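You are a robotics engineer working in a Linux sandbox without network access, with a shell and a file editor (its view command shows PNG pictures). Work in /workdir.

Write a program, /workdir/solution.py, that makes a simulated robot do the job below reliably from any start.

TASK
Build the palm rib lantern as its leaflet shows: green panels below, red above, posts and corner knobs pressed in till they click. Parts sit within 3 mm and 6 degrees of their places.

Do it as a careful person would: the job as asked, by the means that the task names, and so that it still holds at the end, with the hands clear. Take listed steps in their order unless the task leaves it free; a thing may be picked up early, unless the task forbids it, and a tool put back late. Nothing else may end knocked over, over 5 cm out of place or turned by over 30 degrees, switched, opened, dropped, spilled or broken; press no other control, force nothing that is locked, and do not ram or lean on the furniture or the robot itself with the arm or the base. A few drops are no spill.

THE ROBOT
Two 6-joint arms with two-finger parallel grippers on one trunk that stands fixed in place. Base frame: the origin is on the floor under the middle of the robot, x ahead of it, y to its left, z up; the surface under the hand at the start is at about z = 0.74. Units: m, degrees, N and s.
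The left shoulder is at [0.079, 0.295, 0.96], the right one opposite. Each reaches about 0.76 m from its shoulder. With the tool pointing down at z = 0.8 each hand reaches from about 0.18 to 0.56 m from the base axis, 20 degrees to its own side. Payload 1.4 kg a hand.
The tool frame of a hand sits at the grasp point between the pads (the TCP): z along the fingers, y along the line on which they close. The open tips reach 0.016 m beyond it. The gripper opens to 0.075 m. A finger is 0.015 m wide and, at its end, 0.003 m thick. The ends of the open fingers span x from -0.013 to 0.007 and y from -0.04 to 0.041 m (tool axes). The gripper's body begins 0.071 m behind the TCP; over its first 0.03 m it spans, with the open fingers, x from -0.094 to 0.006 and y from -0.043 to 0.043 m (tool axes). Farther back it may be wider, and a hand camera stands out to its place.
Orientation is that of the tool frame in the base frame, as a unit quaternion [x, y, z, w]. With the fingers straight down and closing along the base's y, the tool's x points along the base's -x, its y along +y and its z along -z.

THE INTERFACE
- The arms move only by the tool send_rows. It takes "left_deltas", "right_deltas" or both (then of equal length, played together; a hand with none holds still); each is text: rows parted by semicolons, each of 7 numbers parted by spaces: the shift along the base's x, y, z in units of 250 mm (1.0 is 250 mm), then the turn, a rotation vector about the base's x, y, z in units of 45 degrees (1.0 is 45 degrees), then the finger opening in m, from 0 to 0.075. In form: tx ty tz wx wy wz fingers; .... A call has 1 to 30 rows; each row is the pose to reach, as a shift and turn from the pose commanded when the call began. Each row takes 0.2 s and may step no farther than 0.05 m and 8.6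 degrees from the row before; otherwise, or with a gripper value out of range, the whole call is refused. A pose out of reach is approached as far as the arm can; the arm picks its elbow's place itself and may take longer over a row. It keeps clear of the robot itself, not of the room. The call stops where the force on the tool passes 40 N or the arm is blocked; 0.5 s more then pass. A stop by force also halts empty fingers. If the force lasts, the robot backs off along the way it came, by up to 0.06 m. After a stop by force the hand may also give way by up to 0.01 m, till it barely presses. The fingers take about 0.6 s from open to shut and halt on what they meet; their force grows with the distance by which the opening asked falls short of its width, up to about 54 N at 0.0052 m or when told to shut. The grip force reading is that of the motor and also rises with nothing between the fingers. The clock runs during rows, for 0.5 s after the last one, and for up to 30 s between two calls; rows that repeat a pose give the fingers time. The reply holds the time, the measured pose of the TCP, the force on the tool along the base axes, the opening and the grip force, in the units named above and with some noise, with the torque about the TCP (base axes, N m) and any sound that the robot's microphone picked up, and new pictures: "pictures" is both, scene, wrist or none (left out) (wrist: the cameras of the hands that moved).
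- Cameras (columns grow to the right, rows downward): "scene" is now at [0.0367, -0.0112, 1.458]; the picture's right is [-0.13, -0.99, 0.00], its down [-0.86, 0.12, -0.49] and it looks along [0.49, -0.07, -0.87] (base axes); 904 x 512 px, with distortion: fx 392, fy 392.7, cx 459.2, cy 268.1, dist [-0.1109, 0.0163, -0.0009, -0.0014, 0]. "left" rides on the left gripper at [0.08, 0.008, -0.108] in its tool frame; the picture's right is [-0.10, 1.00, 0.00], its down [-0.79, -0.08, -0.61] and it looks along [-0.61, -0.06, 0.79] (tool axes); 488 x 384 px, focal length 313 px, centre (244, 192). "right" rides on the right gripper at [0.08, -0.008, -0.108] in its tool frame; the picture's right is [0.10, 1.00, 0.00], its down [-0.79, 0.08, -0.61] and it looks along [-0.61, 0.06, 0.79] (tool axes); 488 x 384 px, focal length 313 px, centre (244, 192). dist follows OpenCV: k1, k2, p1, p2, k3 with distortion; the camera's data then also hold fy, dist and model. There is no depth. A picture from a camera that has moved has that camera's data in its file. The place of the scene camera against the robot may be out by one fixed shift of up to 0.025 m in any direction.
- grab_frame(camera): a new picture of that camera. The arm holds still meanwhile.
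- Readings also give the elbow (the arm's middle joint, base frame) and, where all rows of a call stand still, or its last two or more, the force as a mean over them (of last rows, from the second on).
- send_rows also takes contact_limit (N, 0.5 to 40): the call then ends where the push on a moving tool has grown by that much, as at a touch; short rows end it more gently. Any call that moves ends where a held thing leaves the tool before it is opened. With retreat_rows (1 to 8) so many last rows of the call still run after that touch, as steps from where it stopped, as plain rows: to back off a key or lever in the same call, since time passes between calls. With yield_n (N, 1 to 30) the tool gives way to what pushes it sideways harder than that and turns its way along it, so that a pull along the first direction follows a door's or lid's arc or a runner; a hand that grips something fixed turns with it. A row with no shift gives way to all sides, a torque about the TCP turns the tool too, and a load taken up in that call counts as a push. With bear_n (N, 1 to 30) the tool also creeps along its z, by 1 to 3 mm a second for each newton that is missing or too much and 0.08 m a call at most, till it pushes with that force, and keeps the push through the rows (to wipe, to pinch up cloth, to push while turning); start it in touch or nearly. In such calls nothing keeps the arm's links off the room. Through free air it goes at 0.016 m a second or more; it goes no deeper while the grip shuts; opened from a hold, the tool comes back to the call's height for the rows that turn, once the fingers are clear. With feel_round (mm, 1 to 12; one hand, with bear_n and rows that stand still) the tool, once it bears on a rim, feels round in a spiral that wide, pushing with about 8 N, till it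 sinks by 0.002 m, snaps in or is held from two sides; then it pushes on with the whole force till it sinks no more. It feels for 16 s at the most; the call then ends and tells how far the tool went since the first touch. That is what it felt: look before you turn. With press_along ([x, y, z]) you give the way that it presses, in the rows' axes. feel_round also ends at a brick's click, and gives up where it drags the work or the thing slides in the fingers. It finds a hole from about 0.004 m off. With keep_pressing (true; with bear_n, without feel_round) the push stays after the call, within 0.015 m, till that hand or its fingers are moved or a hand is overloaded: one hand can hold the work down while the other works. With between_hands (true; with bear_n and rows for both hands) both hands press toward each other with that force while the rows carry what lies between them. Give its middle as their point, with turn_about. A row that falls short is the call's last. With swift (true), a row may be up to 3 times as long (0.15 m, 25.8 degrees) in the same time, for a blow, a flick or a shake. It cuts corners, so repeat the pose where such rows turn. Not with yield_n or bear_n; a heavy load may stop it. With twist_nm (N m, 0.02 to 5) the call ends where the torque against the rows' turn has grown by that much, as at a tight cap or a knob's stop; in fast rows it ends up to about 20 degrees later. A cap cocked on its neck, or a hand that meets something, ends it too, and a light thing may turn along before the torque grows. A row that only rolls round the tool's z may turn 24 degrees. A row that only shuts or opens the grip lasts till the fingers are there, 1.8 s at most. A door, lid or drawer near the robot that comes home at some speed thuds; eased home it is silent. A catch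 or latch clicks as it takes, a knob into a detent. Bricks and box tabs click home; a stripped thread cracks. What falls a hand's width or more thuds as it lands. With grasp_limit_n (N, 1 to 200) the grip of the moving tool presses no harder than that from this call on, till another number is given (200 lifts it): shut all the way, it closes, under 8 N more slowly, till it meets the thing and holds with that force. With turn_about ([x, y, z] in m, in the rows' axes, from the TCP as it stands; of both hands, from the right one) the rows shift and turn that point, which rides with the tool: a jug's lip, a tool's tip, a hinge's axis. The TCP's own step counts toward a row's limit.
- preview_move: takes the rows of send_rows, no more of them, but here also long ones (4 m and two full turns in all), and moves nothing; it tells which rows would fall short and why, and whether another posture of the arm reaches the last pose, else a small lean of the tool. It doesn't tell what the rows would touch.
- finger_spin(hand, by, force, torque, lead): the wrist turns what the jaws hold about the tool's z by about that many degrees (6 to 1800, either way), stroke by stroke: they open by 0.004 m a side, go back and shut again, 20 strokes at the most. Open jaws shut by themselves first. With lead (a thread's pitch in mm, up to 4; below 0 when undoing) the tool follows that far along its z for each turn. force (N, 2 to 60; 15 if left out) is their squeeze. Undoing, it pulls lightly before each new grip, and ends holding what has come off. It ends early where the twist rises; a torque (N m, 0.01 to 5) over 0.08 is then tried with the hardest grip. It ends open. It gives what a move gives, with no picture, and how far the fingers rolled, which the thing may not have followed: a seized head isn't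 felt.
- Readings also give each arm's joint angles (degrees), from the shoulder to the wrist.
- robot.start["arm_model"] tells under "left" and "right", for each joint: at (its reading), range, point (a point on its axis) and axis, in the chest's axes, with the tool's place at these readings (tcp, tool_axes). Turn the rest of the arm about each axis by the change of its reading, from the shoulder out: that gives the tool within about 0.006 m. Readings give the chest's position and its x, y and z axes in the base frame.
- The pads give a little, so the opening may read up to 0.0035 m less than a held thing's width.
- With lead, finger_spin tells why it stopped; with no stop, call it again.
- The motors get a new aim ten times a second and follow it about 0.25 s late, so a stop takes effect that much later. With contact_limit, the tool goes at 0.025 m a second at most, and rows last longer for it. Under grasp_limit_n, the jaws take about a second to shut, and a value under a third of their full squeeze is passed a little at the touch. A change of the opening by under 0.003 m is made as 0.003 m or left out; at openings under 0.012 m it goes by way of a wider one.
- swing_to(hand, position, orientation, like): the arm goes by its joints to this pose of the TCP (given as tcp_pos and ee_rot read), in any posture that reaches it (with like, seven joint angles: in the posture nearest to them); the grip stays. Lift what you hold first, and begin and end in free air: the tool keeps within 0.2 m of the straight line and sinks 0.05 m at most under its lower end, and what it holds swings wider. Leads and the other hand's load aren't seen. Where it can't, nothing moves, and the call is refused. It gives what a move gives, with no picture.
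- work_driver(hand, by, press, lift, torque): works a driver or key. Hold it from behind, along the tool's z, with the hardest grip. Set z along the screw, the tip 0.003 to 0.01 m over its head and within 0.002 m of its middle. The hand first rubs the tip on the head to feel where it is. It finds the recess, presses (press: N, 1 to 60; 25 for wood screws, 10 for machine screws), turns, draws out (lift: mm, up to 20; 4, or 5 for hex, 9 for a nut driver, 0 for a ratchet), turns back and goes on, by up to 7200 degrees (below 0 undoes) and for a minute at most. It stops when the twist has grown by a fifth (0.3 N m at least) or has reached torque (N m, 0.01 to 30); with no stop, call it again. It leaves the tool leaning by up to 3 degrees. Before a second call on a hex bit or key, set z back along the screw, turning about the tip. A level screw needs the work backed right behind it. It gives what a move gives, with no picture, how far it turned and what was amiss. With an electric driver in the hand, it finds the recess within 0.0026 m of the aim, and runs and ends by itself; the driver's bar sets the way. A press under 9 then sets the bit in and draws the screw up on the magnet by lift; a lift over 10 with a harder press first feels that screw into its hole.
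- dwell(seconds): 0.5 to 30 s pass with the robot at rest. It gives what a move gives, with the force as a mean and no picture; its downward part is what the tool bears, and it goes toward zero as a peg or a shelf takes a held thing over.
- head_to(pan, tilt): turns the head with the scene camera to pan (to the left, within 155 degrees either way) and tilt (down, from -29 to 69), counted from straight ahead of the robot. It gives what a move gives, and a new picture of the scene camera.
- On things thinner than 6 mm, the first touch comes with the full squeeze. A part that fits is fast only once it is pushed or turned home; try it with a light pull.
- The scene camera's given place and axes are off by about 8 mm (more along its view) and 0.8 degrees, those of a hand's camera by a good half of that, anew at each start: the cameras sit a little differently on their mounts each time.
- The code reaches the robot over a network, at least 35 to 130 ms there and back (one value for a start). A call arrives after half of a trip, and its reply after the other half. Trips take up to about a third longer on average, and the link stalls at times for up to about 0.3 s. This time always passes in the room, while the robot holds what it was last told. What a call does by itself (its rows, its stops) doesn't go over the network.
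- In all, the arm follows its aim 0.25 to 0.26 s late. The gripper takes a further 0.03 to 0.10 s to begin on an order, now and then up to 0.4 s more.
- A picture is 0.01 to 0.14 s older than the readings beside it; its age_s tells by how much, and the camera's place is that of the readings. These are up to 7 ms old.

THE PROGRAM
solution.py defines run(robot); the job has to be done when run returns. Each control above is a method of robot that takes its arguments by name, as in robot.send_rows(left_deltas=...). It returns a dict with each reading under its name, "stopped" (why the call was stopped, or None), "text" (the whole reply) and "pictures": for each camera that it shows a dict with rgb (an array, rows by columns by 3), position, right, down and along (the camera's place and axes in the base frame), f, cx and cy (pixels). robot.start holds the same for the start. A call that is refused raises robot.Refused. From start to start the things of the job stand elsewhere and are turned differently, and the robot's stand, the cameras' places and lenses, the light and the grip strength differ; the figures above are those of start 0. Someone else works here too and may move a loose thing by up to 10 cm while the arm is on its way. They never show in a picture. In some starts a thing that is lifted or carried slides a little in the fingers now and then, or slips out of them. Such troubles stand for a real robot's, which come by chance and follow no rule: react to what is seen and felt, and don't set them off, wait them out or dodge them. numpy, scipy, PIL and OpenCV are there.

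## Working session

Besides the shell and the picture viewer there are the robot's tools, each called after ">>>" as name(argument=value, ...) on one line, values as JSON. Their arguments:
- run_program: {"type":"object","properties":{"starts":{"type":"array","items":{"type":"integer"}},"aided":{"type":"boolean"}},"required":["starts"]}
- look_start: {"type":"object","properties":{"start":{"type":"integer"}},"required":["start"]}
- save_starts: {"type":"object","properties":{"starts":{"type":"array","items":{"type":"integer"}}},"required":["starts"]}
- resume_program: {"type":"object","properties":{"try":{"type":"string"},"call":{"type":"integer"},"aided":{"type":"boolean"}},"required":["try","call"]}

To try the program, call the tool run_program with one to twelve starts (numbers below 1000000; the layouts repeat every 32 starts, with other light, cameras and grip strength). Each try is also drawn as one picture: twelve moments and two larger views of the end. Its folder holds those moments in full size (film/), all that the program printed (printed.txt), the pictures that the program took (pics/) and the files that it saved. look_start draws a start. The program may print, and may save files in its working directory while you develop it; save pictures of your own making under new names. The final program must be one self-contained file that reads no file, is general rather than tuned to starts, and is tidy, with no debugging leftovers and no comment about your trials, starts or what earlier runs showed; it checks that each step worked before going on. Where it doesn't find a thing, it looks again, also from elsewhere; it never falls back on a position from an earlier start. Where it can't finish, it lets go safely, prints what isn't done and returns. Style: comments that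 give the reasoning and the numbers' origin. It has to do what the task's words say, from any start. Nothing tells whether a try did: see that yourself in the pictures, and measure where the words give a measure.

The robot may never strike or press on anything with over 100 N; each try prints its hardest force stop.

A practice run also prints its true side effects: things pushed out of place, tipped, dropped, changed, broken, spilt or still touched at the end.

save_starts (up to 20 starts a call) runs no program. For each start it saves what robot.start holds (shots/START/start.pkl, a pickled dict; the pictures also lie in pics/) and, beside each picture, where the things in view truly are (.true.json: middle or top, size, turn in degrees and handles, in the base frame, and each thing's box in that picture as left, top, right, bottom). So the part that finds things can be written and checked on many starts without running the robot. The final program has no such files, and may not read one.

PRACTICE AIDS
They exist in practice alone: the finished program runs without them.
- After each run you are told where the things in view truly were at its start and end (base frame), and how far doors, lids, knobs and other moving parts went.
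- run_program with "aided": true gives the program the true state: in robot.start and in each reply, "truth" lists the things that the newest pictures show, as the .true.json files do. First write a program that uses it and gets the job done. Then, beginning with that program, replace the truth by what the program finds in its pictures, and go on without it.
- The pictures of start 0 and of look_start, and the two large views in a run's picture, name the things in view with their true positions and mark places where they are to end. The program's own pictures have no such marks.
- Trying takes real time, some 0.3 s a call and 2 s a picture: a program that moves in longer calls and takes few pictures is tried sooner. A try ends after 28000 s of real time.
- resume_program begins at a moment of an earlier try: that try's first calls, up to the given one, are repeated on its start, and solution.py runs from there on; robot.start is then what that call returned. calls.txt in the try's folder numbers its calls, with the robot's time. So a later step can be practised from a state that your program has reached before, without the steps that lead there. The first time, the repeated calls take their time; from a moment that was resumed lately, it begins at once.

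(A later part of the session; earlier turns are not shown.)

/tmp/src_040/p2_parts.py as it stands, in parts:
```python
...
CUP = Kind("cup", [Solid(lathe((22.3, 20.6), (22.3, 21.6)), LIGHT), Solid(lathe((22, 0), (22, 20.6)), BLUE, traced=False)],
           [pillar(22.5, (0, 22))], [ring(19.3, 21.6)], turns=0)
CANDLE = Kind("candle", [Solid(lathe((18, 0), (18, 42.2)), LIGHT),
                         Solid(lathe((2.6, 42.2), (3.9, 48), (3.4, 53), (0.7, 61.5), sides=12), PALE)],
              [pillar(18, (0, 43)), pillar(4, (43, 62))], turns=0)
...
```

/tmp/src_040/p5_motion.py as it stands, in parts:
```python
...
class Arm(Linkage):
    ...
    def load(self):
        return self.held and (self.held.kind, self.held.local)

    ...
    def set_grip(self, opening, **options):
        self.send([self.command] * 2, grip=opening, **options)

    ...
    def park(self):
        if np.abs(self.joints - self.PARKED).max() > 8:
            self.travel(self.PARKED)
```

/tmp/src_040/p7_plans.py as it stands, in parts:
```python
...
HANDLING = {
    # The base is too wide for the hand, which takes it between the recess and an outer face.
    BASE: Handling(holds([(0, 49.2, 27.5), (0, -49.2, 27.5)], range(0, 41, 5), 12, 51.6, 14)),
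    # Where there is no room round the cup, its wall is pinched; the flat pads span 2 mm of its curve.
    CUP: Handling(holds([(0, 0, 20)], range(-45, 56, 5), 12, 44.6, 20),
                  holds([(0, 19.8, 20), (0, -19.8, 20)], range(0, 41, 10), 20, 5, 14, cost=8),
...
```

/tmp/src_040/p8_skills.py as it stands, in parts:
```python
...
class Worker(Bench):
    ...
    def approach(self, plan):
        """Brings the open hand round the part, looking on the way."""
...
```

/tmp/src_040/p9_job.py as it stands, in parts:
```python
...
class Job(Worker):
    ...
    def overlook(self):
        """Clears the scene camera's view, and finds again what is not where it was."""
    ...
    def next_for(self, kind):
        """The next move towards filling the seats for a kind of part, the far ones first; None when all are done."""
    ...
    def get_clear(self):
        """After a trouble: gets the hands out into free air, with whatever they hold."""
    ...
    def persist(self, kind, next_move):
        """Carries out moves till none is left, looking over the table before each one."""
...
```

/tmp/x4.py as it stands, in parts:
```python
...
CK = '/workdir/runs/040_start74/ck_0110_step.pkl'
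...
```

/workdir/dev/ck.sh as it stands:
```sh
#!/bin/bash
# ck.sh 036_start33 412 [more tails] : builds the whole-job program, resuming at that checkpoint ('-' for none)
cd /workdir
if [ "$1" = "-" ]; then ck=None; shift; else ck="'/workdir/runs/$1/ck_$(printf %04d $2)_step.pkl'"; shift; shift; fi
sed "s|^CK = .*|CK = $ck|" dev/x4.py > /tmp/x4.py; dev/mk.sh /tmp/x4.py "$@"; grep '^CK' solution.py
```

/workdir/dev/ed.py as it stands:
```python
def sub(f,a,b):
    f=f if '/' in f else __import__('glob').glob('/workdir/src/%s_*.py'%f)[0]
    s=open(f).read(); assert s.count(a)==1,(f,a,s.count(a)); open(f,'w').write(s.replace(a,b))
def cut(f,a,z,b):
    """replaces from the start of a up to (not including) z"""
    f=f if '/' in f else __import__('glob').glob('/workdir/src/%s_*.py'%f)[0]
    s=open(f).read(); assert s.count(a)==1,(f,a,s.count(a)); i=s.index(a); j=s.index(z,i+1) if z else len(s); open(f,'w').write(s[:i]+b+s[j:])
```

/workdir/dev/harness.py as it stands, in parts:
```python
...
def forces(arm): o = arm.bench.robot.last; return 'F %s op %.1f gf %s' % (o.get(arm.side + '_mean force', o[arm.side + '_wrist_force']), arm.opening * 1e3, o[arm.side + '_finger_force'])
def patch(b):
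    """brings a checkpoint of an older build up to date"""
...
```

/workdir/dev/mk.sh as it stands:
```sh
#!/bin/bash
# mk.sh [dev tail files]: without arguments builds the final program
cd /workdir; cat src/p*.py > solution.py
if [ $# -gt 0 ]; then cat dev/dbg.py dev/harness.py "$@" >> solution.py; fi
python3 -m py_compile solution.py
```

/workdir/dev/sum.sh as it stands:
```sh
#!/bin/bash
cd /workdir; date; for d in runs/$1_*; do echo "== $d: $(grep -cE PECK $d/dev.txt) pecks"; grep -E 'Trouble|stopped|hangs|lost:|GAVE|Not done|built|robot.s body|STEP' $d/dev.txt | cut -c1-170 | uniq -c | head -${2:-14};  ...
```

>>> resume_program(try="040_start74", call=110, aided=true)

```text
start 74: the program ran to its end; ended at 390 s after 51 calls; force stops 0; side effects: none; picture: runs/041_start74/film.png
truly, at the start (base frame, m): lantern base middle [0.492, 0.179, 0.752], turned 179.0 degrees; candle cup middle [0.269, 0.41, 0.751], turned 180.0 degrees; battery candle middle [0.247, 0.249, 0.771], turned 157.0 degrees; green woven panel middle [0.335, 0.469, 0.776], turned -90.0 degrees; green woven panel middle [0.385, 0.341, 0.776], turned -90.0 degrees; green woven panel middle [0.485, 0.469, 0.776], turned -90.0 degrees; green woven panel middle [0.435, 0.341, 0.776], turned -90.0 degrees; red woven panel middle [0.385, 0.469, 0.776], turned -90.0 degrees; red woven panel middle [0.335, 0.341, 0.776], turned -90.0 degrees; red woven panel middle [0.435, 0.469, 0.776], turned -90.0 degrees; red woven panel middle [0.485, 0.341, 0.776], turned -90.0 degrees; top frame middle [0.328, -0.228, 0.745], turned 171.0 degrees; lantern roof middle [0.4, 0.014, 0.765], turned -116.0 degrees; grooved post middle [0.5, -0.035, 0.829], turned -90.0 degrees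; corner knob middle [0.339, 0.169, 0.752], turned 153.0 degrees; grooved post middle [0.5, -0.085, 0.829], turned -90.0 degrees
truly, at the end (base frame, m): lantern base middle [0.349, 0.038, 0.752], turned -180.0 degrees; candle cup middle [0.35, 0.037, 0.767], turned -180.0 degrees; battery candle middle [0.247, 0.249, 0.771], turned 157.0 degrees; green woven panel middle [0.335, 0.469, 0.776], turned -90.0 degrees; green woven panel middle [0.385, 0.341, 0.776], turned -90.0 degrees; green woven panel middle [0.485, 0.469, 0.776], turned -90.0 degrees; green woven panel middle [0.435, 0.341, 0.776], turned -90.0 degrees; red woven panel middle [0.385, 0.469, 0.776], turned -90.0 degrees; red woven panel middle [0.335, 0.341, 0.776], turned -90.0 degrees; red woven panel middle [0.435, 0.469, 0.776], turned -90.0 degrees; red woven panel middle [0.485, 0.341, 0.776], turned -90.0 degrees; top frame middle [0.328, -0.228, 0.745], turned 171.0 degrees; lantern roof middle [0.39, -0.477, 0.765], turned 153.0 degrees; grooved post middle [0.5, -0.035, 0.829], turned -90.0 degrees; corner knob middle [0.313, 0.182, 0.752], turned 153.0 degrees; grooved post middle [0.5, -0.085, 0.829], turned -90.0 degrees
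```

```bash
cd /workdir; cat runs/041_start74/dev.txt | cut -c1-200; grep -n -i "squeeze\|cup" /tmp/src_036/p7_plans.py | head
```

```text
  lost: ['knob']
  look #113 left | cup [1.0] [ 0.6 -0.8 -0.  -0.  -0.1 -0.1]
  look #115 left | cup [0.91] [ 0.   0.2 -0.   0.1 -0.  -0. ]
  look #117 left | cup [0.88] [ 0.5  0.3 -0.1  0.1 -0.2  0. ]
squeeze 12 F [0.54, -0.16, 1.01] op 44.3 gf 9.3
squeeze 25 F [-0.18, -0.45, 1.26] op 44.1 gf 20.9
squeeze 40 F [-0.14, -0.43, 1.39] op 43.9 gf 34.0
squeeze 200 F [0.49, -0.12, 1.43] op 43.7 gf 56.9
again 12 F [-0.67, -0.52, 0.6] op 44.3 gf 9.5
  lost: ['knob']
== #132 t=306 real=20 wait=19 cpu=2 cup left cost 0.8 pitch 15 drop 3 from 254,409 to 334,36
  look #134 left | cup [1.0] [ 0.6 -0.7  0.4 -0.  -0.1  0.1]
  look #136 left | cup [0.9] [ 0.1  0.2  0.1  0.   0.  -0. ]
  look #138 left | cup [0.96] [ 0.3  0.2  0.1  0.  -0.   0. ]
  look #144 left right | cup [0.95, 0.56, 0.96, 0.54, 0.98, 0.53, 0.99, 0.49, 0.99, 0.52, 0.99, 0.43, 0.99, 0.47, 0.99, 0.34] [-1.1  1.1 -7.1  1.2  1.2 -0.1] | base [1.0, 0.96] [ 0.3  0.3  0.2 -0.1 -0
  look #147 left right | cup [0.97, 0.42, 0.99, 0.42, 0.99, 0.42, 0.99, 0.45, 0.99, 0.49, 0.97, 0.53, 0.13, None, None, None] [ 0.2 -0.2 -0.2 -0.1 -0.1  0. ] | base [1.0, 0.98] [-0.2 -0.5  0.1 -0.2  0
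     lower #153 to 3.0 push 0.0 circle 0 -> [-0.27 -0.87  4.16 -0.1  -0.15 -0.17] F [0.8, -1.5, -0.4] op 42.2 gf 55.9
  look #157 left right | base [0.89, 0.97] [-1.  -0.7 -0.2 -0.1  0.2 -0.2] | cup [1.0, 0.91] [-0.6 -1.1  0.2 -0.2  0.6 -0.2]
   done, off seat [ 0.41 -0.34  0.4  -0.14  0.43 -0.  ]
  lost: ['knob']
29:    def __init__(self, *families, squeeze=200, leans=(0,), hover=18, drops=(0,)):
31:        self.squeeze, self.hover, self.drops = squeeze, hover * MM, np.array(drops) * MM
41:    # Where there is no room round the cup, its wall is pinched; the flat pads span 2 mm of its curve.
42:    CUP: Handling(holds([(0, 0, 20)], range(-45, 56, 5), 12, 44.6, 20),
44:                  squeeze=12, leans=(0, 10, -10), drops=(0, 3)),
45:    CANDLE: Handling(holds([(0, 0, 35)], range(-45, 66, 5), 12, 36, 20), squeeze=25, leans=(0, 10, -10)),
54:    # inside the pads' ends, from which it would be squeezed out.
```

```bash
cd /workdir; cat > /tmp/t1.py <<'E'

def run(robot):
    job = patch(load(CK, robot)); job.overlook()
    HANDLING[CUP].squeeze = 200
    job.persist(CUP, lambda: job.next_for(CUP)); job.overlook()
    plan = job.next_for(CANDLE); arm = plan.arm
    arm.other.park(); job.approach(plan)
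    for n in (12, 25, 40, 200):
        arm.set_grip(0, grasp_limit_n=n); arm.set_grip(0); print('squeeze', n, forces(arm))
    arm.set_grip(plan.opening); arm.set_grip(0, grasp_limit_n=12); print('again 12', forces(arm))
    arm.set_grip(plan.opening)
    HANDLING[CANDLE].squeeze = 200
    job.get_clear()
    job.persist(CANDLE, lambda: job.next_for(CANDLE)); job.park()
E
dev/ck.sh 040_start74 110 /tmp/t1.py
```

```text
CK = '/workdir/runs/040_start74/ck_0110_step.pkl'
```

>>> resume_program(try="040_start74", call=110, aided=true)

```text
start 74: the program ran to its end; ended at 477 s after 88 calls; force stops 0; side effects: none; picture: runs/042_start74/film.png
truly, at the start (base frame, m): lantern base middle [0.492, 0.179, 0.752], turned 179.0 degrees; candle cup middle [0.269, 0.41, 0.751], turned 180.0 degrees; battery candle middle [0.247, 0.249, 0.771], turned 157.0 degrees; green woven panel middle [0.335, 0.469, 0.776], turned -90.0 degrees; green woven panel middle [0.385, 0.341, 0.776], turned -90.0 degrees; green woven panel middle [0.485, 0.469, 0.776], turned -90.0 degrees; green woven panel middle [0.435, 0.341, 0.776], turned -90.0 degrees; red woven panel middle [0.385, 0.469, 0.776], turned -90.0 degrees; red woven panel middle [0.335, 0.341, 0.776], turned -90.0 degrees; red woven panel middle [0.435, 0.469, 0.776], turned -90.0 degrees; red woven panel middle [0.485, 0.341, 0.776], turned -90.0 degrees; top frame middle [0.328, -0.228, 0.745], turned 171.0 degrees; lantern roof middle [0.4, 0.014, 0.765], turned -116.0 degrees; grooved post middle [0.5, -0.035, 0.829], turned -90.0 degrees; corner knob middle [0.339, 0.169, 0.752], turned 153.0 degrees; grooved post middle [0.5, -0.085, 0.829], turned -90.0 degrees
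truly, at the end (base frame, m): lantern base middle [0.349, 0.038, 0.752], turned -180.0 degrees; candle cup middle [0.349, 0.039, 0.767], turned 75.0 degrees; battery candle middle [0.349, 0.039, 0.791], turned 142.0 degrees; green woven panel middle [0.335, 0.469, 0.776], turned -90.0 degrees; green woven panel middle [0.385, 0.341, 0.776], turned -90.0 degrees; green woven panel middle [0.485, 0.469, 0.776], turned -90.0 degrees; green woven panel middle [0.435, 0.341, 0.776], turned -90.0 degrees; red woven panel middle [0.385, 0.469, 0.776], turned -90.0 degrees; red woven panel middle [0.335, 0.341, 0.776], turned -90.0 degrees; red woven panel middle [0.435, 0.469, 0.776], turned -90.0 degrees; red woven panel middle [0.485, 0.341, 0.776], turned -90.0 degrees; top frame middle [0.328, -0.228, 0.745], turned 171.0 degrees; lantern roof middle [0.39, -0.477, 0.765], turned 153.0 degrees; grooved post middle [0.5, -0.035, 0.829], turned -90.0 degrees; corner knob middle [0.313, 0.182, 0.752], turned 153.0 degrees; grooved post middle [0.5, -0.085, 0.829], turned -90.0 degrees
```

```bash
cd /workdir; cat runs/042_start74/dev.txt | cut -c1-260
```

```text
  lost: ['knob']
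  lost: ['knob']
== #112 t=0 real=3 wait=2 cpu=2 cup left cost 0.7 pitch 10 drop 0 from 253,409 to 334,36
  look #114 left | cup [1.0] [ 0.7 -0.9  0.1 -0.1 -0.2 -0. ]
  look #116 left | cup [0.92] [ 0.1  0.3 -0.1  0.  -0.  -0. ]
  look #118 left | cup [0.89] [ 0.4  0.  -0.1 -0.  -0.2 -0.1]
  look #125 left right | cup [0.93, 0.37, 0.95, 0.32, 0.95, 0.35, 0.94, 0.31, 0.99, 0.22, 0.99, 0.19, 0.93, 0.19, 0.09, 0.28] [ 0.3  0.5 -0.4  0.  -0.   0. ] | base [0.96, 0.97] [ 0.1 -0.5  0.3 -0.2  0.1  0.1]
  look #128 left right | cup [0.87, 0.39, 0.88, 0.47, 0.92, 0.32, 0.92, 0.29, 0.94, 0.29, 0.93, 0.21, 0.19, None, None, None] [ 0.3  0.4 -0.4  0.1 -0.2  0.1] | base [0.99, 1.0] [-0.1 -0.1  0.1 -0.2  0.1  0. ]
     lower #133 to 3.0 push 0.0 circle 0 -> [-0.08 -0.14  3.09 -0.13 -0.01 -0.17] F [-0.4, 0.4, 0.0] op 43.7 gf 57.8
     lower #134 to 0.0 push 0.0 circle 0 -> [ 0.3   0.25  0.27 -0.02 -0.14 -0.17] F [-0.9, 1.4, -1.1] op 43.7 gf 57.9
     lower #135 to 0.0 push 2.5 circle 0 -> [-0.6  -0.53 -0.53  0.09 -0.17 -0.06] F [-2.4, 2.0, 1.1] op 43.7 gf 58.3
  look #139 left right | base [1.0, 0.95] [ 0.1  0.2  0.1 -0.   0.   0. ] | cup [1.0, 0.91] [-1.1 -0.4  0.3 -0.2 -0.6  0. ]
   done, off seat [-0.85 -0.41  0.22 -0.19 -0.57  0.01]
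  lost: ['knob']
  lost: ['knob']
  look #147 left | candle [0.99] [ 0.1 -0.5 -0.  -0.1  0.   0.1]
  look #149 left | candle [0.98] [ 0.2  0.2 -0.1 -0.  -0.1  0.2]
  look #151 left | candle [0.98] [ 0.2 -0.1 -0.1 -0.1 -0.1  0.1]
squeeze 12 F [-0.15, 0.68, 0.2] op 35.1 gf 7.7
squeeze 25 F [-0.01, 0.03, 0.21] op 34.7 gf 21.5
squeeze 40 F [-0.15, 0.24, 0.11] op 34.7 gf 34.1
squeeze 200 F [0.01, 0.25, 0.06] op 34.2 gf 56.1
again 12 F [-0.09, -0.17, -0.03] op 34.9 gf 13.4
  lost: ['knob']
== #166 t=392 real=88 wait=81 cpu=7 candle left cost 0.7 pitch 0 drop 0 from 232,247 to 335,36
  look #168 left | candle [1.0] [-0.1 -0.2 -0.1 -0.1 -0.1 -0. ]
  look #170 left | candle [0.99] [ 0.2 -0.1  0.  -0.1 -0.1  0.1]
  look #172 left | candle [0.99] [ 0.4 -0.1  0.1 -0.1 -0.   0.1]
  look #178 left right | candle [0.85, 0.8, 0.83, 0.73, 0.85, 0.8, 0.88, 0.78, 0.88, 0.83, 0.88, 0.83, 0.42, 0.36, 0.21, 0.25] [-0.3  0.   0.9 -0.5 -0.2 -0. ] | base [1.0, 1.0] [ 0.  -0.6  0.  -0.2 -0.  -0. ]
  look #182 left right | candle [0.92, 0.68, 0.91, 0.68, 0.89, 0.68, 0.89, 0.64, 0.87, 0.68, 0.87, 0.68, 0.85, 0.64, 0.11, 0.18] [-0.   0.  -0.1  0.1  0.2  0. ] | base [1.0, 1.0] [ 0.2  0.1  0.4 -0.1  0.   0.1]
     lower #186 to 13.0 push 0.0 circle 0 -> [ 0.4   0.11 12.6  -0.09  0.08 -0.05] F [0.7, -1.1, -0.2] op 34.2 gf 58.2
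     lower #187 to 3.0 push 0.0 circle 0 -> [-0.53 -0.55  2.75 -0.08  0.07 -0.04] F [-0.5, 0.1, -0.8] op 34.2 gf 57.6
     lower #188 to 0.0 push 0.0 circle 0 -> [-0.47 -0.95  0.72  0.02 -0.18  0.1 ] F [-0.1, 1.6, -0.7] op 34.2 gf 58.0
     lower #189 to 0.0 push 2.5 circle 0 -> [-0.16 -0.17 -0.08 -0.23 -0.15 -0.04] F [-1.5, 2.7, 2.5] op 34.2 gf 57.6
  look #193 left right | base [1.0, 1.0] [-0.5 -0.3 -0.1 -0.1  0.  -0.1] | candle [0.94, 0.93] [-0.7  0.5  0.8 -0.2  0.1 -0.1]
   done, off seat [-0.33  0.9   0.91 -0.12  0.09 -0.03]
  lost: ['knob']
```

```bash
cd /workdir; cat > /tmp/e.py <<'E'
exec(open('dev/ed.py').read())
sub('p7',"""                  squeeze=12, leans=(0, 10, -10), drops=(0, 3)),
""","""                  leans=(0, 10, -10), drops=(0, 3)),
    # The candle's shell is plastic, so it gets less than the full squeeze that wood and metal take.
""")
sub('p7',"squeeze=25,","squeeze=40,")
E
python3 /tmp/e.py; dev/ck.sh -
```

```text
CK = None
```

>>> run_program(starts=[88,89,90,91,92,93,94,95,96,97,98,99], aided=true)

```text
start 88: the program ran to its end; ended at 2366 s after 786 calls; force stops 0; side effects: none; picture: runs/043_start88/film.png
truly, at the start (base frame, m): lantern base middle [0.535, 0.12, 0.752], turned 14.0 degrees; candle cup middle [0.303, 0.318, 0.751], turned 65.0 degrees; battery candle middle [0.511, -0.037, 0.771], turned -89.0 degrees; green woven panel middle [0.385, 0.419, 0.776], turned -90.0 degrees; green woven panel middle [0.435, 0.291, 0.776], turned -90.0 degrees; green woven panel middle [0.535, 0.419, 0.776], turned -90.0 degrees; green woven panel middle [0.485, 0.291, 0.776], turned -90.0 degrees; red woven panel middle [0.435, 0.419, 0.776], turned -90.0 degrees; red woven panel middle [0.385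, 0.291, 0.776], turned -90.0 degrees; red woven panel middle [0.485, 0.419, 0.776], turned -90.0 degrees; red woven panel middle [0.535, 0.291, 0.776], turned -90.0 degrees; top frame middle [0.353, -0.342, 0.745], turned -109.0 degrees; lantern roof middle [0.336, 0.003, 0.765], turned -60.0 degrees; grooved post middle [0.55, -0.085, 0.829], turned -90.0 degrees; corner knob middle [0.31, -0.096, 0.752], turned 173.0 degrees; grooved post middle [0.55, -0.135, 0.829], turned -90.0 degrees
truly, at the end (base frame, m): lantern base middle [0.356, 0.033, 0.752], turned 0.0 degrees; green woven panel middle [0.298, 0.033, 0.794], turned 90.0 degrees; red woven panel middle [0.298, 0.033, 0.854], turned -90.0 degrees; top frame middle [0.356, 0.033, 0.891], turned 0.0 degrees; lantern roof middle [0.356, 0.033, 0.913], turned 0.0 degrees; corner knob middle [0.414, -0.025, 0.908], turned -173.0 degrees; grooved post middle [0.298, -0.025, 0.829], turned 0.0 degrees; corner knob middle [0.414, 0.091, 0.908], turned 67.0 degrees; grooved post middle [0.298, 0.091, 0.829], turned -1.0 degrees; corner knob middle [0.298, 0.091, 0.908], turned -128.0 degrees; corner knob middle [0.298, -0.025, 0.908], turned 85.0 degrees

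start 89: the program ran to its end; ended at 2438 s after 805 calls; force stops 0; side effects: none; picture: runs/043_start89/film.png
truly, at the start (base frame, m): lantern base middle [0.41, 0.084, 0.752], turned 82.0 degrees; candle cup middle [0.231, 0.165, 0.751], turned -132.0 degrees; battery candle middle [0.229, 0.021, 0.771], turned -131.0 degrees; green woven panel middle [0.335, 0.369, 0.776], turned -90.0 degrees; green woven panel middle [0.385, 0.241, 0.776], turned -90.0 degrees; green woven panel middle [0.485, 0.369, 0.776], turned -90.0 degrees; green woven panel middle [0.435, 0.241, 0.776], turned -90.0 degrees; red woven panel middle [0.385, 0.369, 0.776], turned -90.0 degrees; red woven panel middle [0.335, 0.241, 0.776], turned -90.0 degrees; red woven panel middle [0.435, 0.369, 0.776], turned -90.0 degrees; red woven panel middle [0.485, 0.241, 0.776], turned -90.0 degrees; top frame middle [0.333, -0.335, 0.745], turned -106.0 degrees; lantern roof middle [0.372, -0.086, 0.765], turned -86.0 degrees; grooved post middle [0.5, -0.135, 0.829], turned -90.0 degrees; corner knob middle [0.524, 0.088, 0.752], turned -87.0 degrees; grooved post middle [0.5, -0.185, 0.829], turned -90.0 degrees
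truly, at the end (base frame, m): lantern base middle [0.368, 0.015, 0.752], turned 91.0 degrees; battery candle middle [0.368, 0.015, 0.791], turned -131.0 degrees; green woven panel middle [0.369, -0.044, 0.794], turned -179.0 degrees; green woven panel middle [0.367, 0.072, 0.794], turned 1.0 degrees; green woven panel middle [0.31, 0.014, 0.794], turned 91.0 degrees; green woven panel middle [0.426, 0.016, 0.794], turned -89.0 degrees; red woven panel middle [0.366, 0.072, 0.854], turned 1.0 degrees; red woven panel middle [0.31, 0.014, 0.854], turned 91.0 degrees; top frame middle [0.367, 0.015, 0.891], turned 1.0 degrees; lantern roof middle [0.368, 0.015, 0.913], turned 2.0 degrees; corner knob middle [0.427, -0.042, 0.908], turned -145.0 degrees; grooved post middle [0.424, 0.074, 0.829], turned -89.0 degrees; corner knob middle [0.424, 0.074, 0.908], turned 44.0 degrees; grooved post middle [0.308, 0.071, 0.829], turned 1.0 degrees; corner knob middle [0.311, -0.045, 0.908], turned -107.0 degrees; grooved post middle [0.311, -0.045, 0.829], turned 1.0 degrees

start 90: the program ran to its end; ended at 2411 s after 824 calls; force stops 0; side effects: none; picture: runs/043_start90/film.png
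truly, at the start (base frame, m): lantern base middle [0.404, 0.108, 0.752], turned -170.0 degrees; candle cup middle [0.213, 0.38, 0.751], turned 155.0 degrees; battery candle middle [0.214, 0.229, 0.771], turned 124.0 degrees; green woven panel middle [0.285, 0.419, 0.776], turned -90.0 degrees; green woven panel middle [0.335, 0.291, 0.776], turned -90.0 degrees; green woven panel middle [0.435, 0.419, 0.776], turned -90.0 degrees; green woven panel middle [0.385, 0.291, 0.776], turned -90.0 degrees; red woven panel middle [0.335, 0.419, 0.776], turned -90.0 degrees; red woven panel middle [0.285, 0.291, 0.776], turned -90.0 degrees; red woven panel middle [0.385, 0.419, 0.776], turned -90.0 degrees; red woven panel middle [0.435, 0.291, 0.776], turned -90.0 degrees; top frame middle [0.292, -0.322, 0.745], turned 162.0 degrees; lantern roof middle [0.316, -0.127, 0.765], turned 54.0 degrees; grooved post middle [0.45, -0.085, 0.829], turned -90.0 degrees; corner knob middle [0.534, 0.028, 0.752], turned -103.0 degrees; grooved post middle [0.45, -0.135, 0.829], turned -90.0 degrees
truly, at the end (base frame, m): lantern base middle [0.349, 0.057, 0.752], turned -177.0 degrees; battery candle middle [0.349, 0.057, 0.791], turned 65.0 degrees; green woven panel middle [0.352, -0.001, 0.794], turned -177.0 degrees; green woven panel middle [0.347, 0.115, 0.794], turned -178.0 degrees; green woven panel middle [0.407, 0.06, 0.794], turned 93.0 degrees; green woven panel middle [0.292, 0.054, 0.794], turned 93.0 degrees; red woven panel middle [0.347, 0.115, 0.854], turned 3.0 degrees; red woven panel middle [0.407, 0.06, 0.854], turned 93.0 degrees; red woven panel middle [0.291, 0.054, 0.854], turned -87.0 degrees; top frame middle [0.349, 0.057, 0.891], turned -87.0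 degrees; lantern roof middle [0.348, 0.058, 0.913], turned 93.0 degrees; corner knob middle [0.404, 0.118, 0.908], turned -72.0 degrees; grooved post middle [0.404, 0.118, 0.829], turned -87.0 degrees; corner knob middle [0.288, 0.112, 0.908], turned -42.0 degrees; grooved post middle [0.294, -0.004, 0.829], turned 3.0 degrees; corner knob middle [0.41, 0.002, 0.908], turned -44.0 degrees

start 91: the program ran to its end; ended at 2320 s after 780 calls; force stops 0; side effects: none; picture: runs/043_start91/film.png
truly, at the start (base frame, m): lantern base middle [0.464, 0.127, 0.752], turned 81.0 degrees; candle cup middle [0.268, 0.247, 0.751], turned -92.0 degrees; battery candle middle [0.31, 0.148, 0.771], turned 23.0 degrees; green woven panel middle [0.335, 0.419, 0.776], turned -90.0 degrees; green woven panel middle [0.385, 0.291, 0.776], turned -90.0 degrees; green woven panel middle [0.485, 0.419, 0.776], turned -90.0 degrees; green woven panel middle [0.435, 0.291, 0.776], turned -90.0 degrees; red woven panel middle [0.385, 0.419, 0.776], turned -90.0 degrees; red woven panel middle [0.335, 0.291, 0.776], turned -90.0 degrees; red woven panel middle [0.435, 0.419, 0.776], turned -90.0 degrees; red woven panel middle [0.485, 0.291, 0.776], turned -90.0 degrees; top frame middle [0.316, -0.279, 0.745], turned -95.0 degrees; lantern roof middle [0.296, -0.029, 0.765], turned 67.0 degrees; grooved post middle [0.5, -0.085, 0.829], turned -90.0 degrees; corner knob middle [0.252, 0.097, 0.752], turned -18.0 degrees; grooved post middle [0.5, -0.135, 0.829], turned -90.0 degrees
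truly, at the end (base frame, m): lantern base middle [0.328, -0.027, 0.752], turned 91.0 degrees; battery candle middle [0.327, -0.028, 0.791], turned 11.0 degrees; green woven panel middle [0.386, -0.026, 0.794], turned 91.0 degrees; green woven panel middle [0.327, 0.031, 0.794], turned 1.0 degrees; green woven panel middle [0.328, -0.085, 0.794], turned -179.0 degrees; green woven panel middle [0.27, -0.028, 0.794], turned -90.0 degrees; red woven panel middle [0.386, -0.026, 0.854], turned 91.0 degrees; red woven panel middle [0.327, 0.032, 0.854], turned 1.0 degrees; red woven panel middle [0.329, -0.085, 0.854], turned -179.0 degrees; red woven panel middle [0.27, -0.028, 0.854], turned -89.0 degrees; top frame middle [0.328, -0.028, 0.891], turned 1.0 degrees; lantern roof middle [0.328, -0.028, 0.913], turned 1.0 degrees; grooved post middle [0.387, -0.084, 0.829], turned -88.0 degrees; corner knob middle [0.271, -0.086, 0.908], turned -31.0 degrees; grooved post middle [0.385, 0.032, 0.829], turned -89.0 degrees; corner knob middle [0.269, 0.03, 0.908], turned -136.0 degrees

start 92: the program ran to its end; ended at 3248 s after 1051 calls; force stops 0; side effects: none; picture: runs/043_start92/film.png
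truly, at the start (base frame, m): lantern base middle [0.563, 0.158, 0.752], turned -91.0 degrees; candle cup middle [0.438, 0.2, 0.751], turned -23.0 degrees; battery candle middle [0.372, 0.414, 0.771], turned -118.0 degrees; green woven panel middle [0.435, 0.469, 0.776], turned -90.0 degrees; green woven panel middle [0.485, 0.341, 0.776], turned -90.0 degrees; green woven panel middle [0.585, 0.469, 0.776], turned -90.0 degrees; green woven panel middle [0.535, 0.341, 0.776], turned -90.0 degrees; red woven panel middle [0.485, 0.469, 0.776], turned -90.0 degrees; red woven panel middle [0.435, 0.341, 0.776], turned -90.0 degrees; red woven panel middle [0.535, 0.469, 0.776], turned -90.0 degrees; red woven panel middle [0.585, 0.341, 0.776], turned -90.0 degrees; top frame middle [0.472, -0.244, 0.745], turned -109.0 degrees; lantern roof middle [0.376, 0.049, 0.765], turned 35.0 degrees; grooved post middle [0.6, -0.035, 0.829], turned -90.0 degrees; corner knob middle [0.524, -0.017, 0.752], turned 0.0 degrees; grooved post middle [0.6, -0.085, 0.829], turned -90.0 degrees
truly, at the end (base frame, m): lantern base middle [0.361, 0.028, 0.752], turned -90.0 degrees; green woven panel middle [0.304, 0.029, 0.794], turned 90.0 degrees; green woven panel middle [0.362, 0.086, 0.794], turned 179.0 degrees; red woven panel middle [0.362, 0.086, 0.854], turned 180.0 degrees; red woven panel middle [0.304, 0.028, 0.854], turned 90.0 degrees; top frame middle [0.362, 0.029, 0.891], turned 0.0 degrees; lantern roof middle [0.361, 0.03, 0.913], turned 90.0 degrees; grooved post middle [0.304, 0.086, 0.829], turned -90.0 degrees; corner knob middle [0.419, -0.03, 0.908], turned 1.0 degrees; grooved post middle [0.303, -0.03, 0.829], turned 0.0 degrees; corner knob middle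 [0.303, -0.03, 0.908], turned 163.0 degrees; corner knob middle [0.304, 0.086, 0.908], turned 153.0 degrees; grooved post middle [0.42, 0.086, 0.829], turned -91.0 degrees; corner knob middle [0.42, 0.086, 0.908], turned -95.0 degrees

start 93: the program ran to its end; ended at 2331 s after 771 calls; force stops 0; side effects: none; picture: runs/043_start93/film.png
truly, at the start (base frame, m): lantern base middle [0.365, 0.039, 0.752], turned 99.0 degrees; candle cup middle [0.501, 0.061, 0.751], turned 45.0 degrees; battery candle middle [0.235, 0.261, 0.771], turned -35.0 degrees; green woven panel middle [0.285, 0.419, 0.776], turned -90.0 degrees; green woven panel middle [0.335, 0.291, 0.776], turned -90.0 degrees; green woven panel middle [0.435, 0.419, 0.776], turned -90.0 degrees; green woven panel middle [0.385, 0.291, 0.776], turned -90.0 degrees; red woven panel middle [0.335, 0.419, 0.776], turned -90.0 degrees; red woven panel middle [0.285, 0.291, 0.776], turned -90.0 degrees; red woven panel middle [0.385, 0.419, 0.776], turned -90.0 degrees; red woven panel middle [0.435, 0.291, 0.776], turned -90.0 degrees; top frame middle [0.303, -0.333, 0.745], turned -115.0 degrees; lantern roof middle [0.204, -0.089, 0.765], turned 172.0 degrees; grooved post middle [0.45, -0.085, 0.829], turned -90.0 degrees; corner knob middle [0.273, -0.176, 0.752], turned -163.0 degrees; grooved post middle [0.45, -0.135, 0.829], turned -90.0 degrees
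truly, at the end (base frame, m): lantern base middle [0.361, 0.046, 0.752], turned 91.0 degrees; green woven panel middle [0.303, 0.045, 0.794], turned -89.0 degrees; green woven panel middle [0.36, 0.104, 0.794], turned 1.0 degrees; red woven panel middle [0.302, 0.045, 0.854], turned -89.0 degrees; red woven panel middle [0.361, 0.104, 0.854], turned 0.0 degrees; top frame middle [0.361, 0.046, 0.891], turned 1.0 degrees; lantern roof middle [0.36, 0.046, 0.913], turned -89.0 degrees; corner knob middle [0.418, 0.104, 0.908], turned -132.0 degrees; grooved post middle [0.418, 0.104, 0.829], turned -89.0 degrees; corner knob middle [0.304, -0.013, 0.908], turned 123.0 degrees; grooved post middle [0.304, -0.013, 0.829], turned 1.0 degrees; corner knob middle [0.302, 0.103, 0.908], turned 128.0 degrees; grooved post middle [0.302, 0.103, 0.829], turned 1.0 degrees; corner knob middle [0.42, -0.012, 0.908], turned 122.0 degrees

start 94: the program ran to its end; ended at 2305 s after 762 calls; force stops 0; side effects: none; picture: runs/043_start94/film.png
truly, at the start (base frame, m): lantern base middle [0.523, 0.068, 0.752], turned 78.0 degrees; candle cup middle [0.319, 0.341, 0.751], turned 100.0 degrees; battery candle middle [0.267, 0.219, 0.771], turned 152.0 degrees; green woven panel middle [0.385, 0.369, 0.776], turned -90.0 degrees; green woven panel middle [0.435, 0.241, 0.776], turned -90.0 degrees; green woven panel middle [0.535, 0.369, 0.776], turned -90.0 degrees; green woven panel middle [0.485, 0.241, 0.776], turned -90.0 degrees; red woven panel middle [0.435, 0.369, 0.776], turned -90.0 degrees; red woven panel middle [0.385, 0.241, 0.776], turned -90.0 degrees; red woven panel middle [0.485, 0.369, 0.776], turned -90.0 degrees; red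 woven panel middle [0.535, 0.241, 0.776], turned -90.0 degrees; top frame middle [0.364, -0.33, 0.745], turned -53.0 degrees; lantern roof middle [0.329, -0.012, 0.765], turned -121.0 degrees; grooved post middle [0.55, -0.135, 0.829], turned -90.0 degrees; corner knob middle [0.455, -0.083, 0.752], turned 152.0 degrees; grooved post middle [0.55, -0.185, 0.829], turned -90.0 degrees
truly, at the end (base frame, m): lantern base middle [0.334, 0.014, 0.752], turned 90.0 degrees; green woven panel middle [0.333, 0.072, 0.794], turned 180.0 degrees; green woven panel middle [0.276, 0.014, 0.794], turned 90.0 degrees; red woven panel middle [0.334, 0.072, 0.854], turned 180.0 degrees; red woven panel middle [0.276, 0.014, 0.854], turned 90.0 degrees; top frame middle [0.333, 0.014, 0.891], turned 0.0 degrees; lantern roof middle [0.334, 0.013, 0.913], turned -90.0 degrees; corner knob middle [0.275, -0.044, 0.908], turned -177.0 degrees; grooved post middle [0.392, 0.072, 0.829], turned 0.0 degrees; corner knob middle [0.391, -0.044, 0.908], turned 154.0 degrees; grooved post middle [0.275, -0.044, 0.829], turned 0.0 degrees; corner knob middle [0.392, 0.072, 0.908], turned -158.0 degrees; grooved post middle [0.276, 0.072, 0.829], turned -1.0 degrees; corner knob middle [0.276, 0.072, 0.908], turned 84.0 degrees

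start 95: the program ran to its end; ended at 2429 s after 822 calls; force stops 0; side effects: none; picture: runs/043_start95/film.png
truly, at the start (base frame, m): lantern base middle [0.415, 0.089, 0.752], turned -85.0 degrees; candle cup middle [0.27, 0.084, 0.751], turned -37.0 degrees; battery candle middle [0.266, -0.124, 0.771], turned 95.0 degrees; green woven panel middle [0.335, 0.369, 0.776], turned -90.0 degrees; green woven panel middle [0.385, 0.241, 0.776], turned -90.0 degrees; green woven panel middle [0.485, 0.369, 0.776], turned -90.0 degrees; green woven panel middle [0.435, 0.241, 0.776], turned -90.0 degrees; red woven panel middle [0.385, 0.369, 0.776], turned -90.0 degrees; red woven panel middle [0.335, 0.241, 0.776], turned -90.0 degrees; red woven panel middle [0.435, 0.369, 0.776], turned -90.0 degrees; red woven panel middle [0.485, 0.241, 0.776], turned -90.0 degrees; top frame middle [0.358, -0.303, 0.745], turned 85.0 degrees; lantern roof middle [0.366, -0.094, 0.765], turned 178.0 degrees; grooved post middle [0.5, -0.135, 0.829], turned -90.0 degrees; corner knob middle [0.47, -0.069, 0.752], turned -113.0 degrees; grooved post middle [0.5, -0.185, 0.829], turned -90.0 degrees
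truly, at the end (base frame, m): lantern base middle [0.34, 0.005, 0.752], turned -93.0 degrees; green woven panel middle [0.343, 0.063, 0.794], turned 178.0 degrees; green woven panel middle [0.282, 0.007, 0.794], turned 87.0 degrees; red woven panel middle [0.343, 0.063, 0.854], turned 177.0 degrees; red woven panel middle [0.282, 0.008, 0.854], turned 87.0 degrees; top frame middle [0.341, 0.006, 0.891], turned 177.0 degrees; lantern roof middle [0.341, 0.007, 0.913], turned -93.0 degrees; corner knob middle [0.28, -0.05, 0.908], turned -82.0 degrees; grooved post middle [0.401, 0.061, 0.829], turned -3.0 degrees; corner knob middle [0.285, 0.066, 0.908], turned -141.0 degrees; grooved post middle [0.28, -0.05, 0.829], turned -3.0 degrees; corner knob middle [0.401, 0.061, 0.908], turned 169.0 degrees; grooved post middle [0.285, 0.066, 0.829], turned -3.0 degrees; corner knob middle [0.395, -0.055, 0.908], turned 155.0 degrees

start 96: the program ran to its end; ended at 2283 s after 760 calls; force stops 0; side effects: none; picture: runs/043_start96/film.png
truly, at the start (base frame, m): lantern base middle [0.534, 0.07, 0.752], turned 92.0 degrees; candle cup middle [0.294, 0.237, 0.751], turned 137.0 degrees; battery candle middle [0.288, 0.161, 0.771], turned -117.0 degrees; green woven panel middle [0.385, 0.419, 0.776], turned -90.0 degrees; green woven panel middle [0.435, 0.291, 0.776], turned -90.0 degrees; green woven panel middle [0.535, 0.419, 0.776], turned -90.0 degrees; green woven panel middle [0.485, 0.291, 0.776], turned -90.0 degrees; red woven panel middle [0.435, 0.419, 0.776], turned -90.0 degrees; red woven panel middle [0.385, 0.291, 0.776], turned -90.0 degrees; red woven panel middle [0.485, 0.419, 0.776], turned -90.0 degrees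; red woven panel middle [0.535, 0.291, 0.776], turned -90.0 degrees; top frame middle [0.416, -0.385, 0.745], turned -151.0 degrees; lantern roof middle [0.38, -0.051, 0.765], turned -97.0 degrees; grooved post middle [0.55, -0.085, 0.829], turned -90.0 degrees; corner knob middle [0.324, -0.148, 0.752], turned -127.0 degrees; grooved post middle [0.55, -0.135, 0.829], turned -90.0 degrees
truly, at the end (base frame, m): lantern base middle [0.353, 0.008, 0.752], turned 92.0 degrees; battery candle middle [0.354, 0.007, 0.791], turned -131.0 degrees; green woven panel middle [0.411, 0.011, 0.794], turned 92.0 degrees; green woven panel middle [0.355, -0.05, 0.794], turned 2.0 degrees; green woven panel middle [0.295, 0.006, 0.794], turned 92.0 degrees; green woven panel middle [0.351, 0.066, 0.794], turned 2.0 degrees; red woven panel middle [0.411, 0.011, 0.854], turned 92.0 degrees; red woven panel middle [0.351, 0.066, 0.854], turned 3.0 degrees; red woven panel middle [0.295, 0.006, 0.854], turned -88.0 degrees; top frame middle [0.353, 0.008, 0.891], turned -88.0 degrees; lantern roof middle [0.352, 0.008, 0.913], turned -88.0 degrees; corner knob middle [0.413, -0.047, 0.908], turned -112.0 degrees; grooved post middle [0.408, 0.069, 0.829], turned 3.0 degrees; corner knob middle [0.297, -0.052, 0.908], turned -142.0 degrees; grooved post middle [0.297, -0.052, 0.829], turned 2.0 degrees; corner knob middle [0.408, 0.069, 0.908], turned -88.0 degrees

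start 97: the program ran to its end; ended at 2292 s after 768 calls; force stops 0; side effects: none; picture: runs/043_start97/film.png
truly, at the start (base frame, m): lantern base middle [0.471, -0.003, 0.752], turned 2.0 degrees; candle cup middle [0.6, -0.004, 0.751], turned -91.0 degrees; battery candle middle [0.6, 0.168, 0.771], turned -26.0 degrees; green woven panel middle [0.385, 0.369, 0.776], turned -90.0 degrees; green woven panel middle [0.435, 0.241, 0.776], turned -90.0 degrees; green woven panel middle [0.535, 0.369, 0.776], turned -90.0 degrees; green woven panel middle [0.485, 0.241, 0.776], turned -90.0 degrees; red woven panel middle [0.435, 0.369, 0.776], turned -90.0 degrees; red woven panel middle [0.385, 0.241, 0.776], turned -90.0 degrees; red woven panel middle [0.485, 0.369, 0.776], turned -90.0 degrees; red woven panel middle [0.535, 0.241, 0.776], turned -90.0 degrees; top frame middle [0.397, -0.415, 0.745], turned -146.0 degrees; lantern roof middle [0.312, -0.077, 0.765], turned -34.0 degrees; grooved post middle [0.55, -0.135, 0.829], turned -90.0 degrees; corner knob middle [0.328, 0.028, 0.752], turned -73.0 degrees; grooved post middle [0.55, -0.185, 0.829], turned -90.0 degrees
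truly, at the end (base frame, m): lantern base middle [0.35, -0.001, 0.752], turned 0.0 degrees; battery candle middle [0.35, -0.002, 0.791], turned -70.0 degrees; green woven panel middle [0.35, 0.056, 0.794], turned 180.0 degrees; green woven panel middle [0.292, -0.002, 0.794], turned 90.0 degrees; green woven panel middle [0.35, -0.06, 0.794], turned 0.0 degrees; red woven panel middle [0.35, -0.06, 0.854], turned -180.0 degrees; red woven panel middle [0.35, 0.057, 0.854], turned -180.0 degrees; red woven panel middle [0.292, -0.001, 0.854], turned -90.0 degrees; top frame middle [0.35, -0.001, 0.891], turned 0.0 degrees; lantern roof middle [0.35, -0.001, 0.913], turned -90.0 degrees; grooved post middle [0.408, -0.059, 0.829], turned -90.0 degrees; corner knob middle [0.408, 0.057, 0.908], turned -72.0 degrees; grooved post middle [0.408, 0.057, 0.829], turned -90.0 degrees; corner knob middle [0.292, -0.06, 0.908], turned -72.0 degrees; grooved post middle [0.292, -0.06, 0.829], turned -90.0 degrees; corner knob middle [0.292, 0.056, 0.908], turned 68.0 degrees

start 98: the program ran to its end; ended at 2523 s after 807 calls; force stops 0; side effects: none; picture: runs/043_start98/film.png
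truly, at the start (base frame, m): lantern base middle [0.561, 0.137, 0.752], turned -172.0 degrees; candle cup middle [0.381, 0.231, 0.751], turned 104.0 degrees; battery candle middle [0.517, -0.238, 0.771], turned 69.0 degrees; green woven panel middle [0.435, 0.419, 0.776], turned -90.0 degrees; green woven panel middle [0.485, 0.291, 0.776], turned -90.0 degrees; green woven panel middle [0.585, 0.419, 0.776], turned -90.0 degrees; green woven panel middle [0.535, 0.291, 0.776], turned -90.0 degrees; red woven panel middle [0.485, 0.419, 0.776], turned -90.0 degrees; red woven panel middle [0.435, 0.291, 0.776], turned -90.0 degrees; red woven panel middle [0.535, 0.419, 0.776], turned -90.0 degrees; red woven panel middle [0.585, 0.291, 0.776], turned -90.0 degrees; top frame middle [0.394, -0.188, 0.745], turned 174.0 degrees; lantern roof middle [0.57, -0.331, 0.765], turned -78.0 degrees; grooved post middle [0.6, -0.085, 0.829], turned -90.0 degrees; corner knob middle [0.513, -0.111, 0.752], turned 40.0 degrees; grooved post middle [0.6, -0.135, 0.829], turned -90.0 degrees
truly, at the end (base frame, m): lantern base middle [0.358, 0.002, 0.752], turned -180.0 degrees; green woven panel middle [0.358, -0.056, 0.794], turned 0.0 degrees; green woven panel middle [0.3, 0.001, 0.794], turned 91.0 degrees; red woven panel middle [0.416, 0.002, 0.854], turned 90.0 degrees; red woven panel middle [0.359, -0.056, 0.854], turned 0.0 degrees; red woven panel middle [0.357, 0.06, 0.854], turned -180.0 degrees; red woven panel middle [0.3, 0.001, 0.854], turned -89.0 degrees; top frame middle [0.357, 0.002, 0.891], turned -90.0 degrees; lantern roof middle [0.358, 0.003, 0.913], turned -89.0 degrees; grooved post middle [0.299, 0.06, 0.829], turned -89.0 degrees; corner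 knob middle [0.416, -0.056, 0.908], turned 42.0 degrees; grooved post middle [0.415, 0.06, 0.829], turned -90.0 degrees; corner knob middle [0.299, 0.06, 0.908], turned -39.0 degrees; grooved post middle [0.3, -0.056, 0.829], turned -89.0 degrees; corner knob middle [0.415, 0.06, 0.908], turned 51.0 degrees; grooved post middle [0.416, -0.056, 0.829], turned -89.0 degrees

start 99: the program ran to its end; ended at 2499 s after 842 calls; force stops 0; side effects: none; picture: runs/043_start99/film.png
truly, at the start (base frame, m): lantern base middle [0.491, 0.18, 0.752], turned -90.0 degrees; candle cup middle [0.641, 0.194, 0.751], turned -81.0 degrees; battery candle middle [0.368, 0.188, 0.771], turned 141.0 degrees; green woven panel middle [0.435, 0.469, 0.776], turned -90.0 degrees; green woven panel middle [0.485, 0.341, 0.776], turned -90.0 degrees; green woven panel middle [0.585, 0.469, 0.776], turned -90.0 degrees; green woven panel middle [0.535, 0.341, 0.776], turned -90.0 degrees; red woven panel middle [0.485, 0.469, 0.776], turned -90.0 degrees; red woven panel middle [0.435, 0.341, 0.776], turned -90.0 degrees; red woven panel middle [0.535, 0.469, 0.776], turned -90.0 degrees; red woven panel middle [0.585, 0.341, 0.776], turned -90.0 degrees; top frame middle [0.385, -0.206, 0.745], turned -77.0 degrees; lantern roof middle [0.371, -0.036, 0.765], turned -82.0 degrees; grooved post middle [0.6, -0.035, 0.829], turned -90.0 degrees; corner knob middle [0.549, -0.028, 0.752], turned 155.0 degrees; grooved post middle [0.6, -0.085, 0.829], turned -90.0 degrees
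truly, at the end (base frame, m): lantern base middle [0.356, 0.008, 0.752], turned -91.0 degrees; green woven panel middle [0.298, 0.009, 0.794], turned 90.0 degrees; green woven panel middle [0.357, 0.066, 0.794], turned 179.0 degrees; red woven panel middle [0.357, 0.066, 0.854], turned 179.0 degrees; red woven panel middle [0.298, 0.008, 0.854], turned 89.0 degrees; top frame middle [0.355, 0.008, 0.891], turned -1.0 degrees; lantern roof middle [0.355, 0.009, 0.913], turned -1.0 degrees; grooved post middle [0.299, 0.067, 0.829], turned -180.0 degrees; corner knob middle [0.299, 0.067, 0.908], turned -148.0 degrees; grooved post middle [0.297, -0.049, 0.829], turned -1.0 degrees; corner knob middle [0.297, -0.049, 0.908], turned 116.0 degrees; corner knob middle [0.413, -0.051, 0.908], turned 169.0 degrees; grooved post middle [0.415, 0.065, 0.829], turned -91.0 degrees; corner knob middle [0.415, 0.065, 0.908], turned -128.0 degrees
```

```bash
cd /workdir; dev/sum.sh 043
```

```text
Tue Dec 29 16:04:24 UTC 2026
== runs/043_start88: 0 pecks
      1 The lantern is built.
== runs/043_start89: 0 pecks
      1 The lantern is built.
== runs/043_start90: 0 pecks
      1 The lantern is built.
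== runs/043_start91: 4 pecks
      1 Trouble: the roof is not where it was.
      1 The lantern is built.
== runs/043_start92: 80 pecks
      4 The red panel hangs 86 mm over its seat.
      1 Trouble: the red panel does not go into its seat.
      1 The red panel hangs 86 mm over its seat.
      1 The red panel hangs 85 mm over its seat.
      2 The red panel hangs 86 mm over its seat.
      1 Trouble: the red panel does not go into its seat.
      1 The red panel hangs 86 mm over its seat.
      2 The red panel hangs 85 mm over its seat.
      1 The red panel hangs 62 mm over its seat.
      1 Trouble: the red panel does not go into its seat.
      1 The lantern is built.
== runs/043_start93: 0 pecks
      1 The lantern is built.
== runs/043_start94: 0 pecks
      1 The lantern is built.
== runs/043_start95: 3 pecks
      1 The lantern is built.
== runs/043_start96: 0 pecks
      1 The lantern is built.
== runs/043_start97: 0 pecks
      1 The lantern is built.
== runs/043_start98: 10 pecks
     12   lost: ['knob']
      1 The red panel hangs 72 mm over its seat.
      1 The lantern is built.
== runs/043_start99: 6 pecks
      1 The lantern is built.
```

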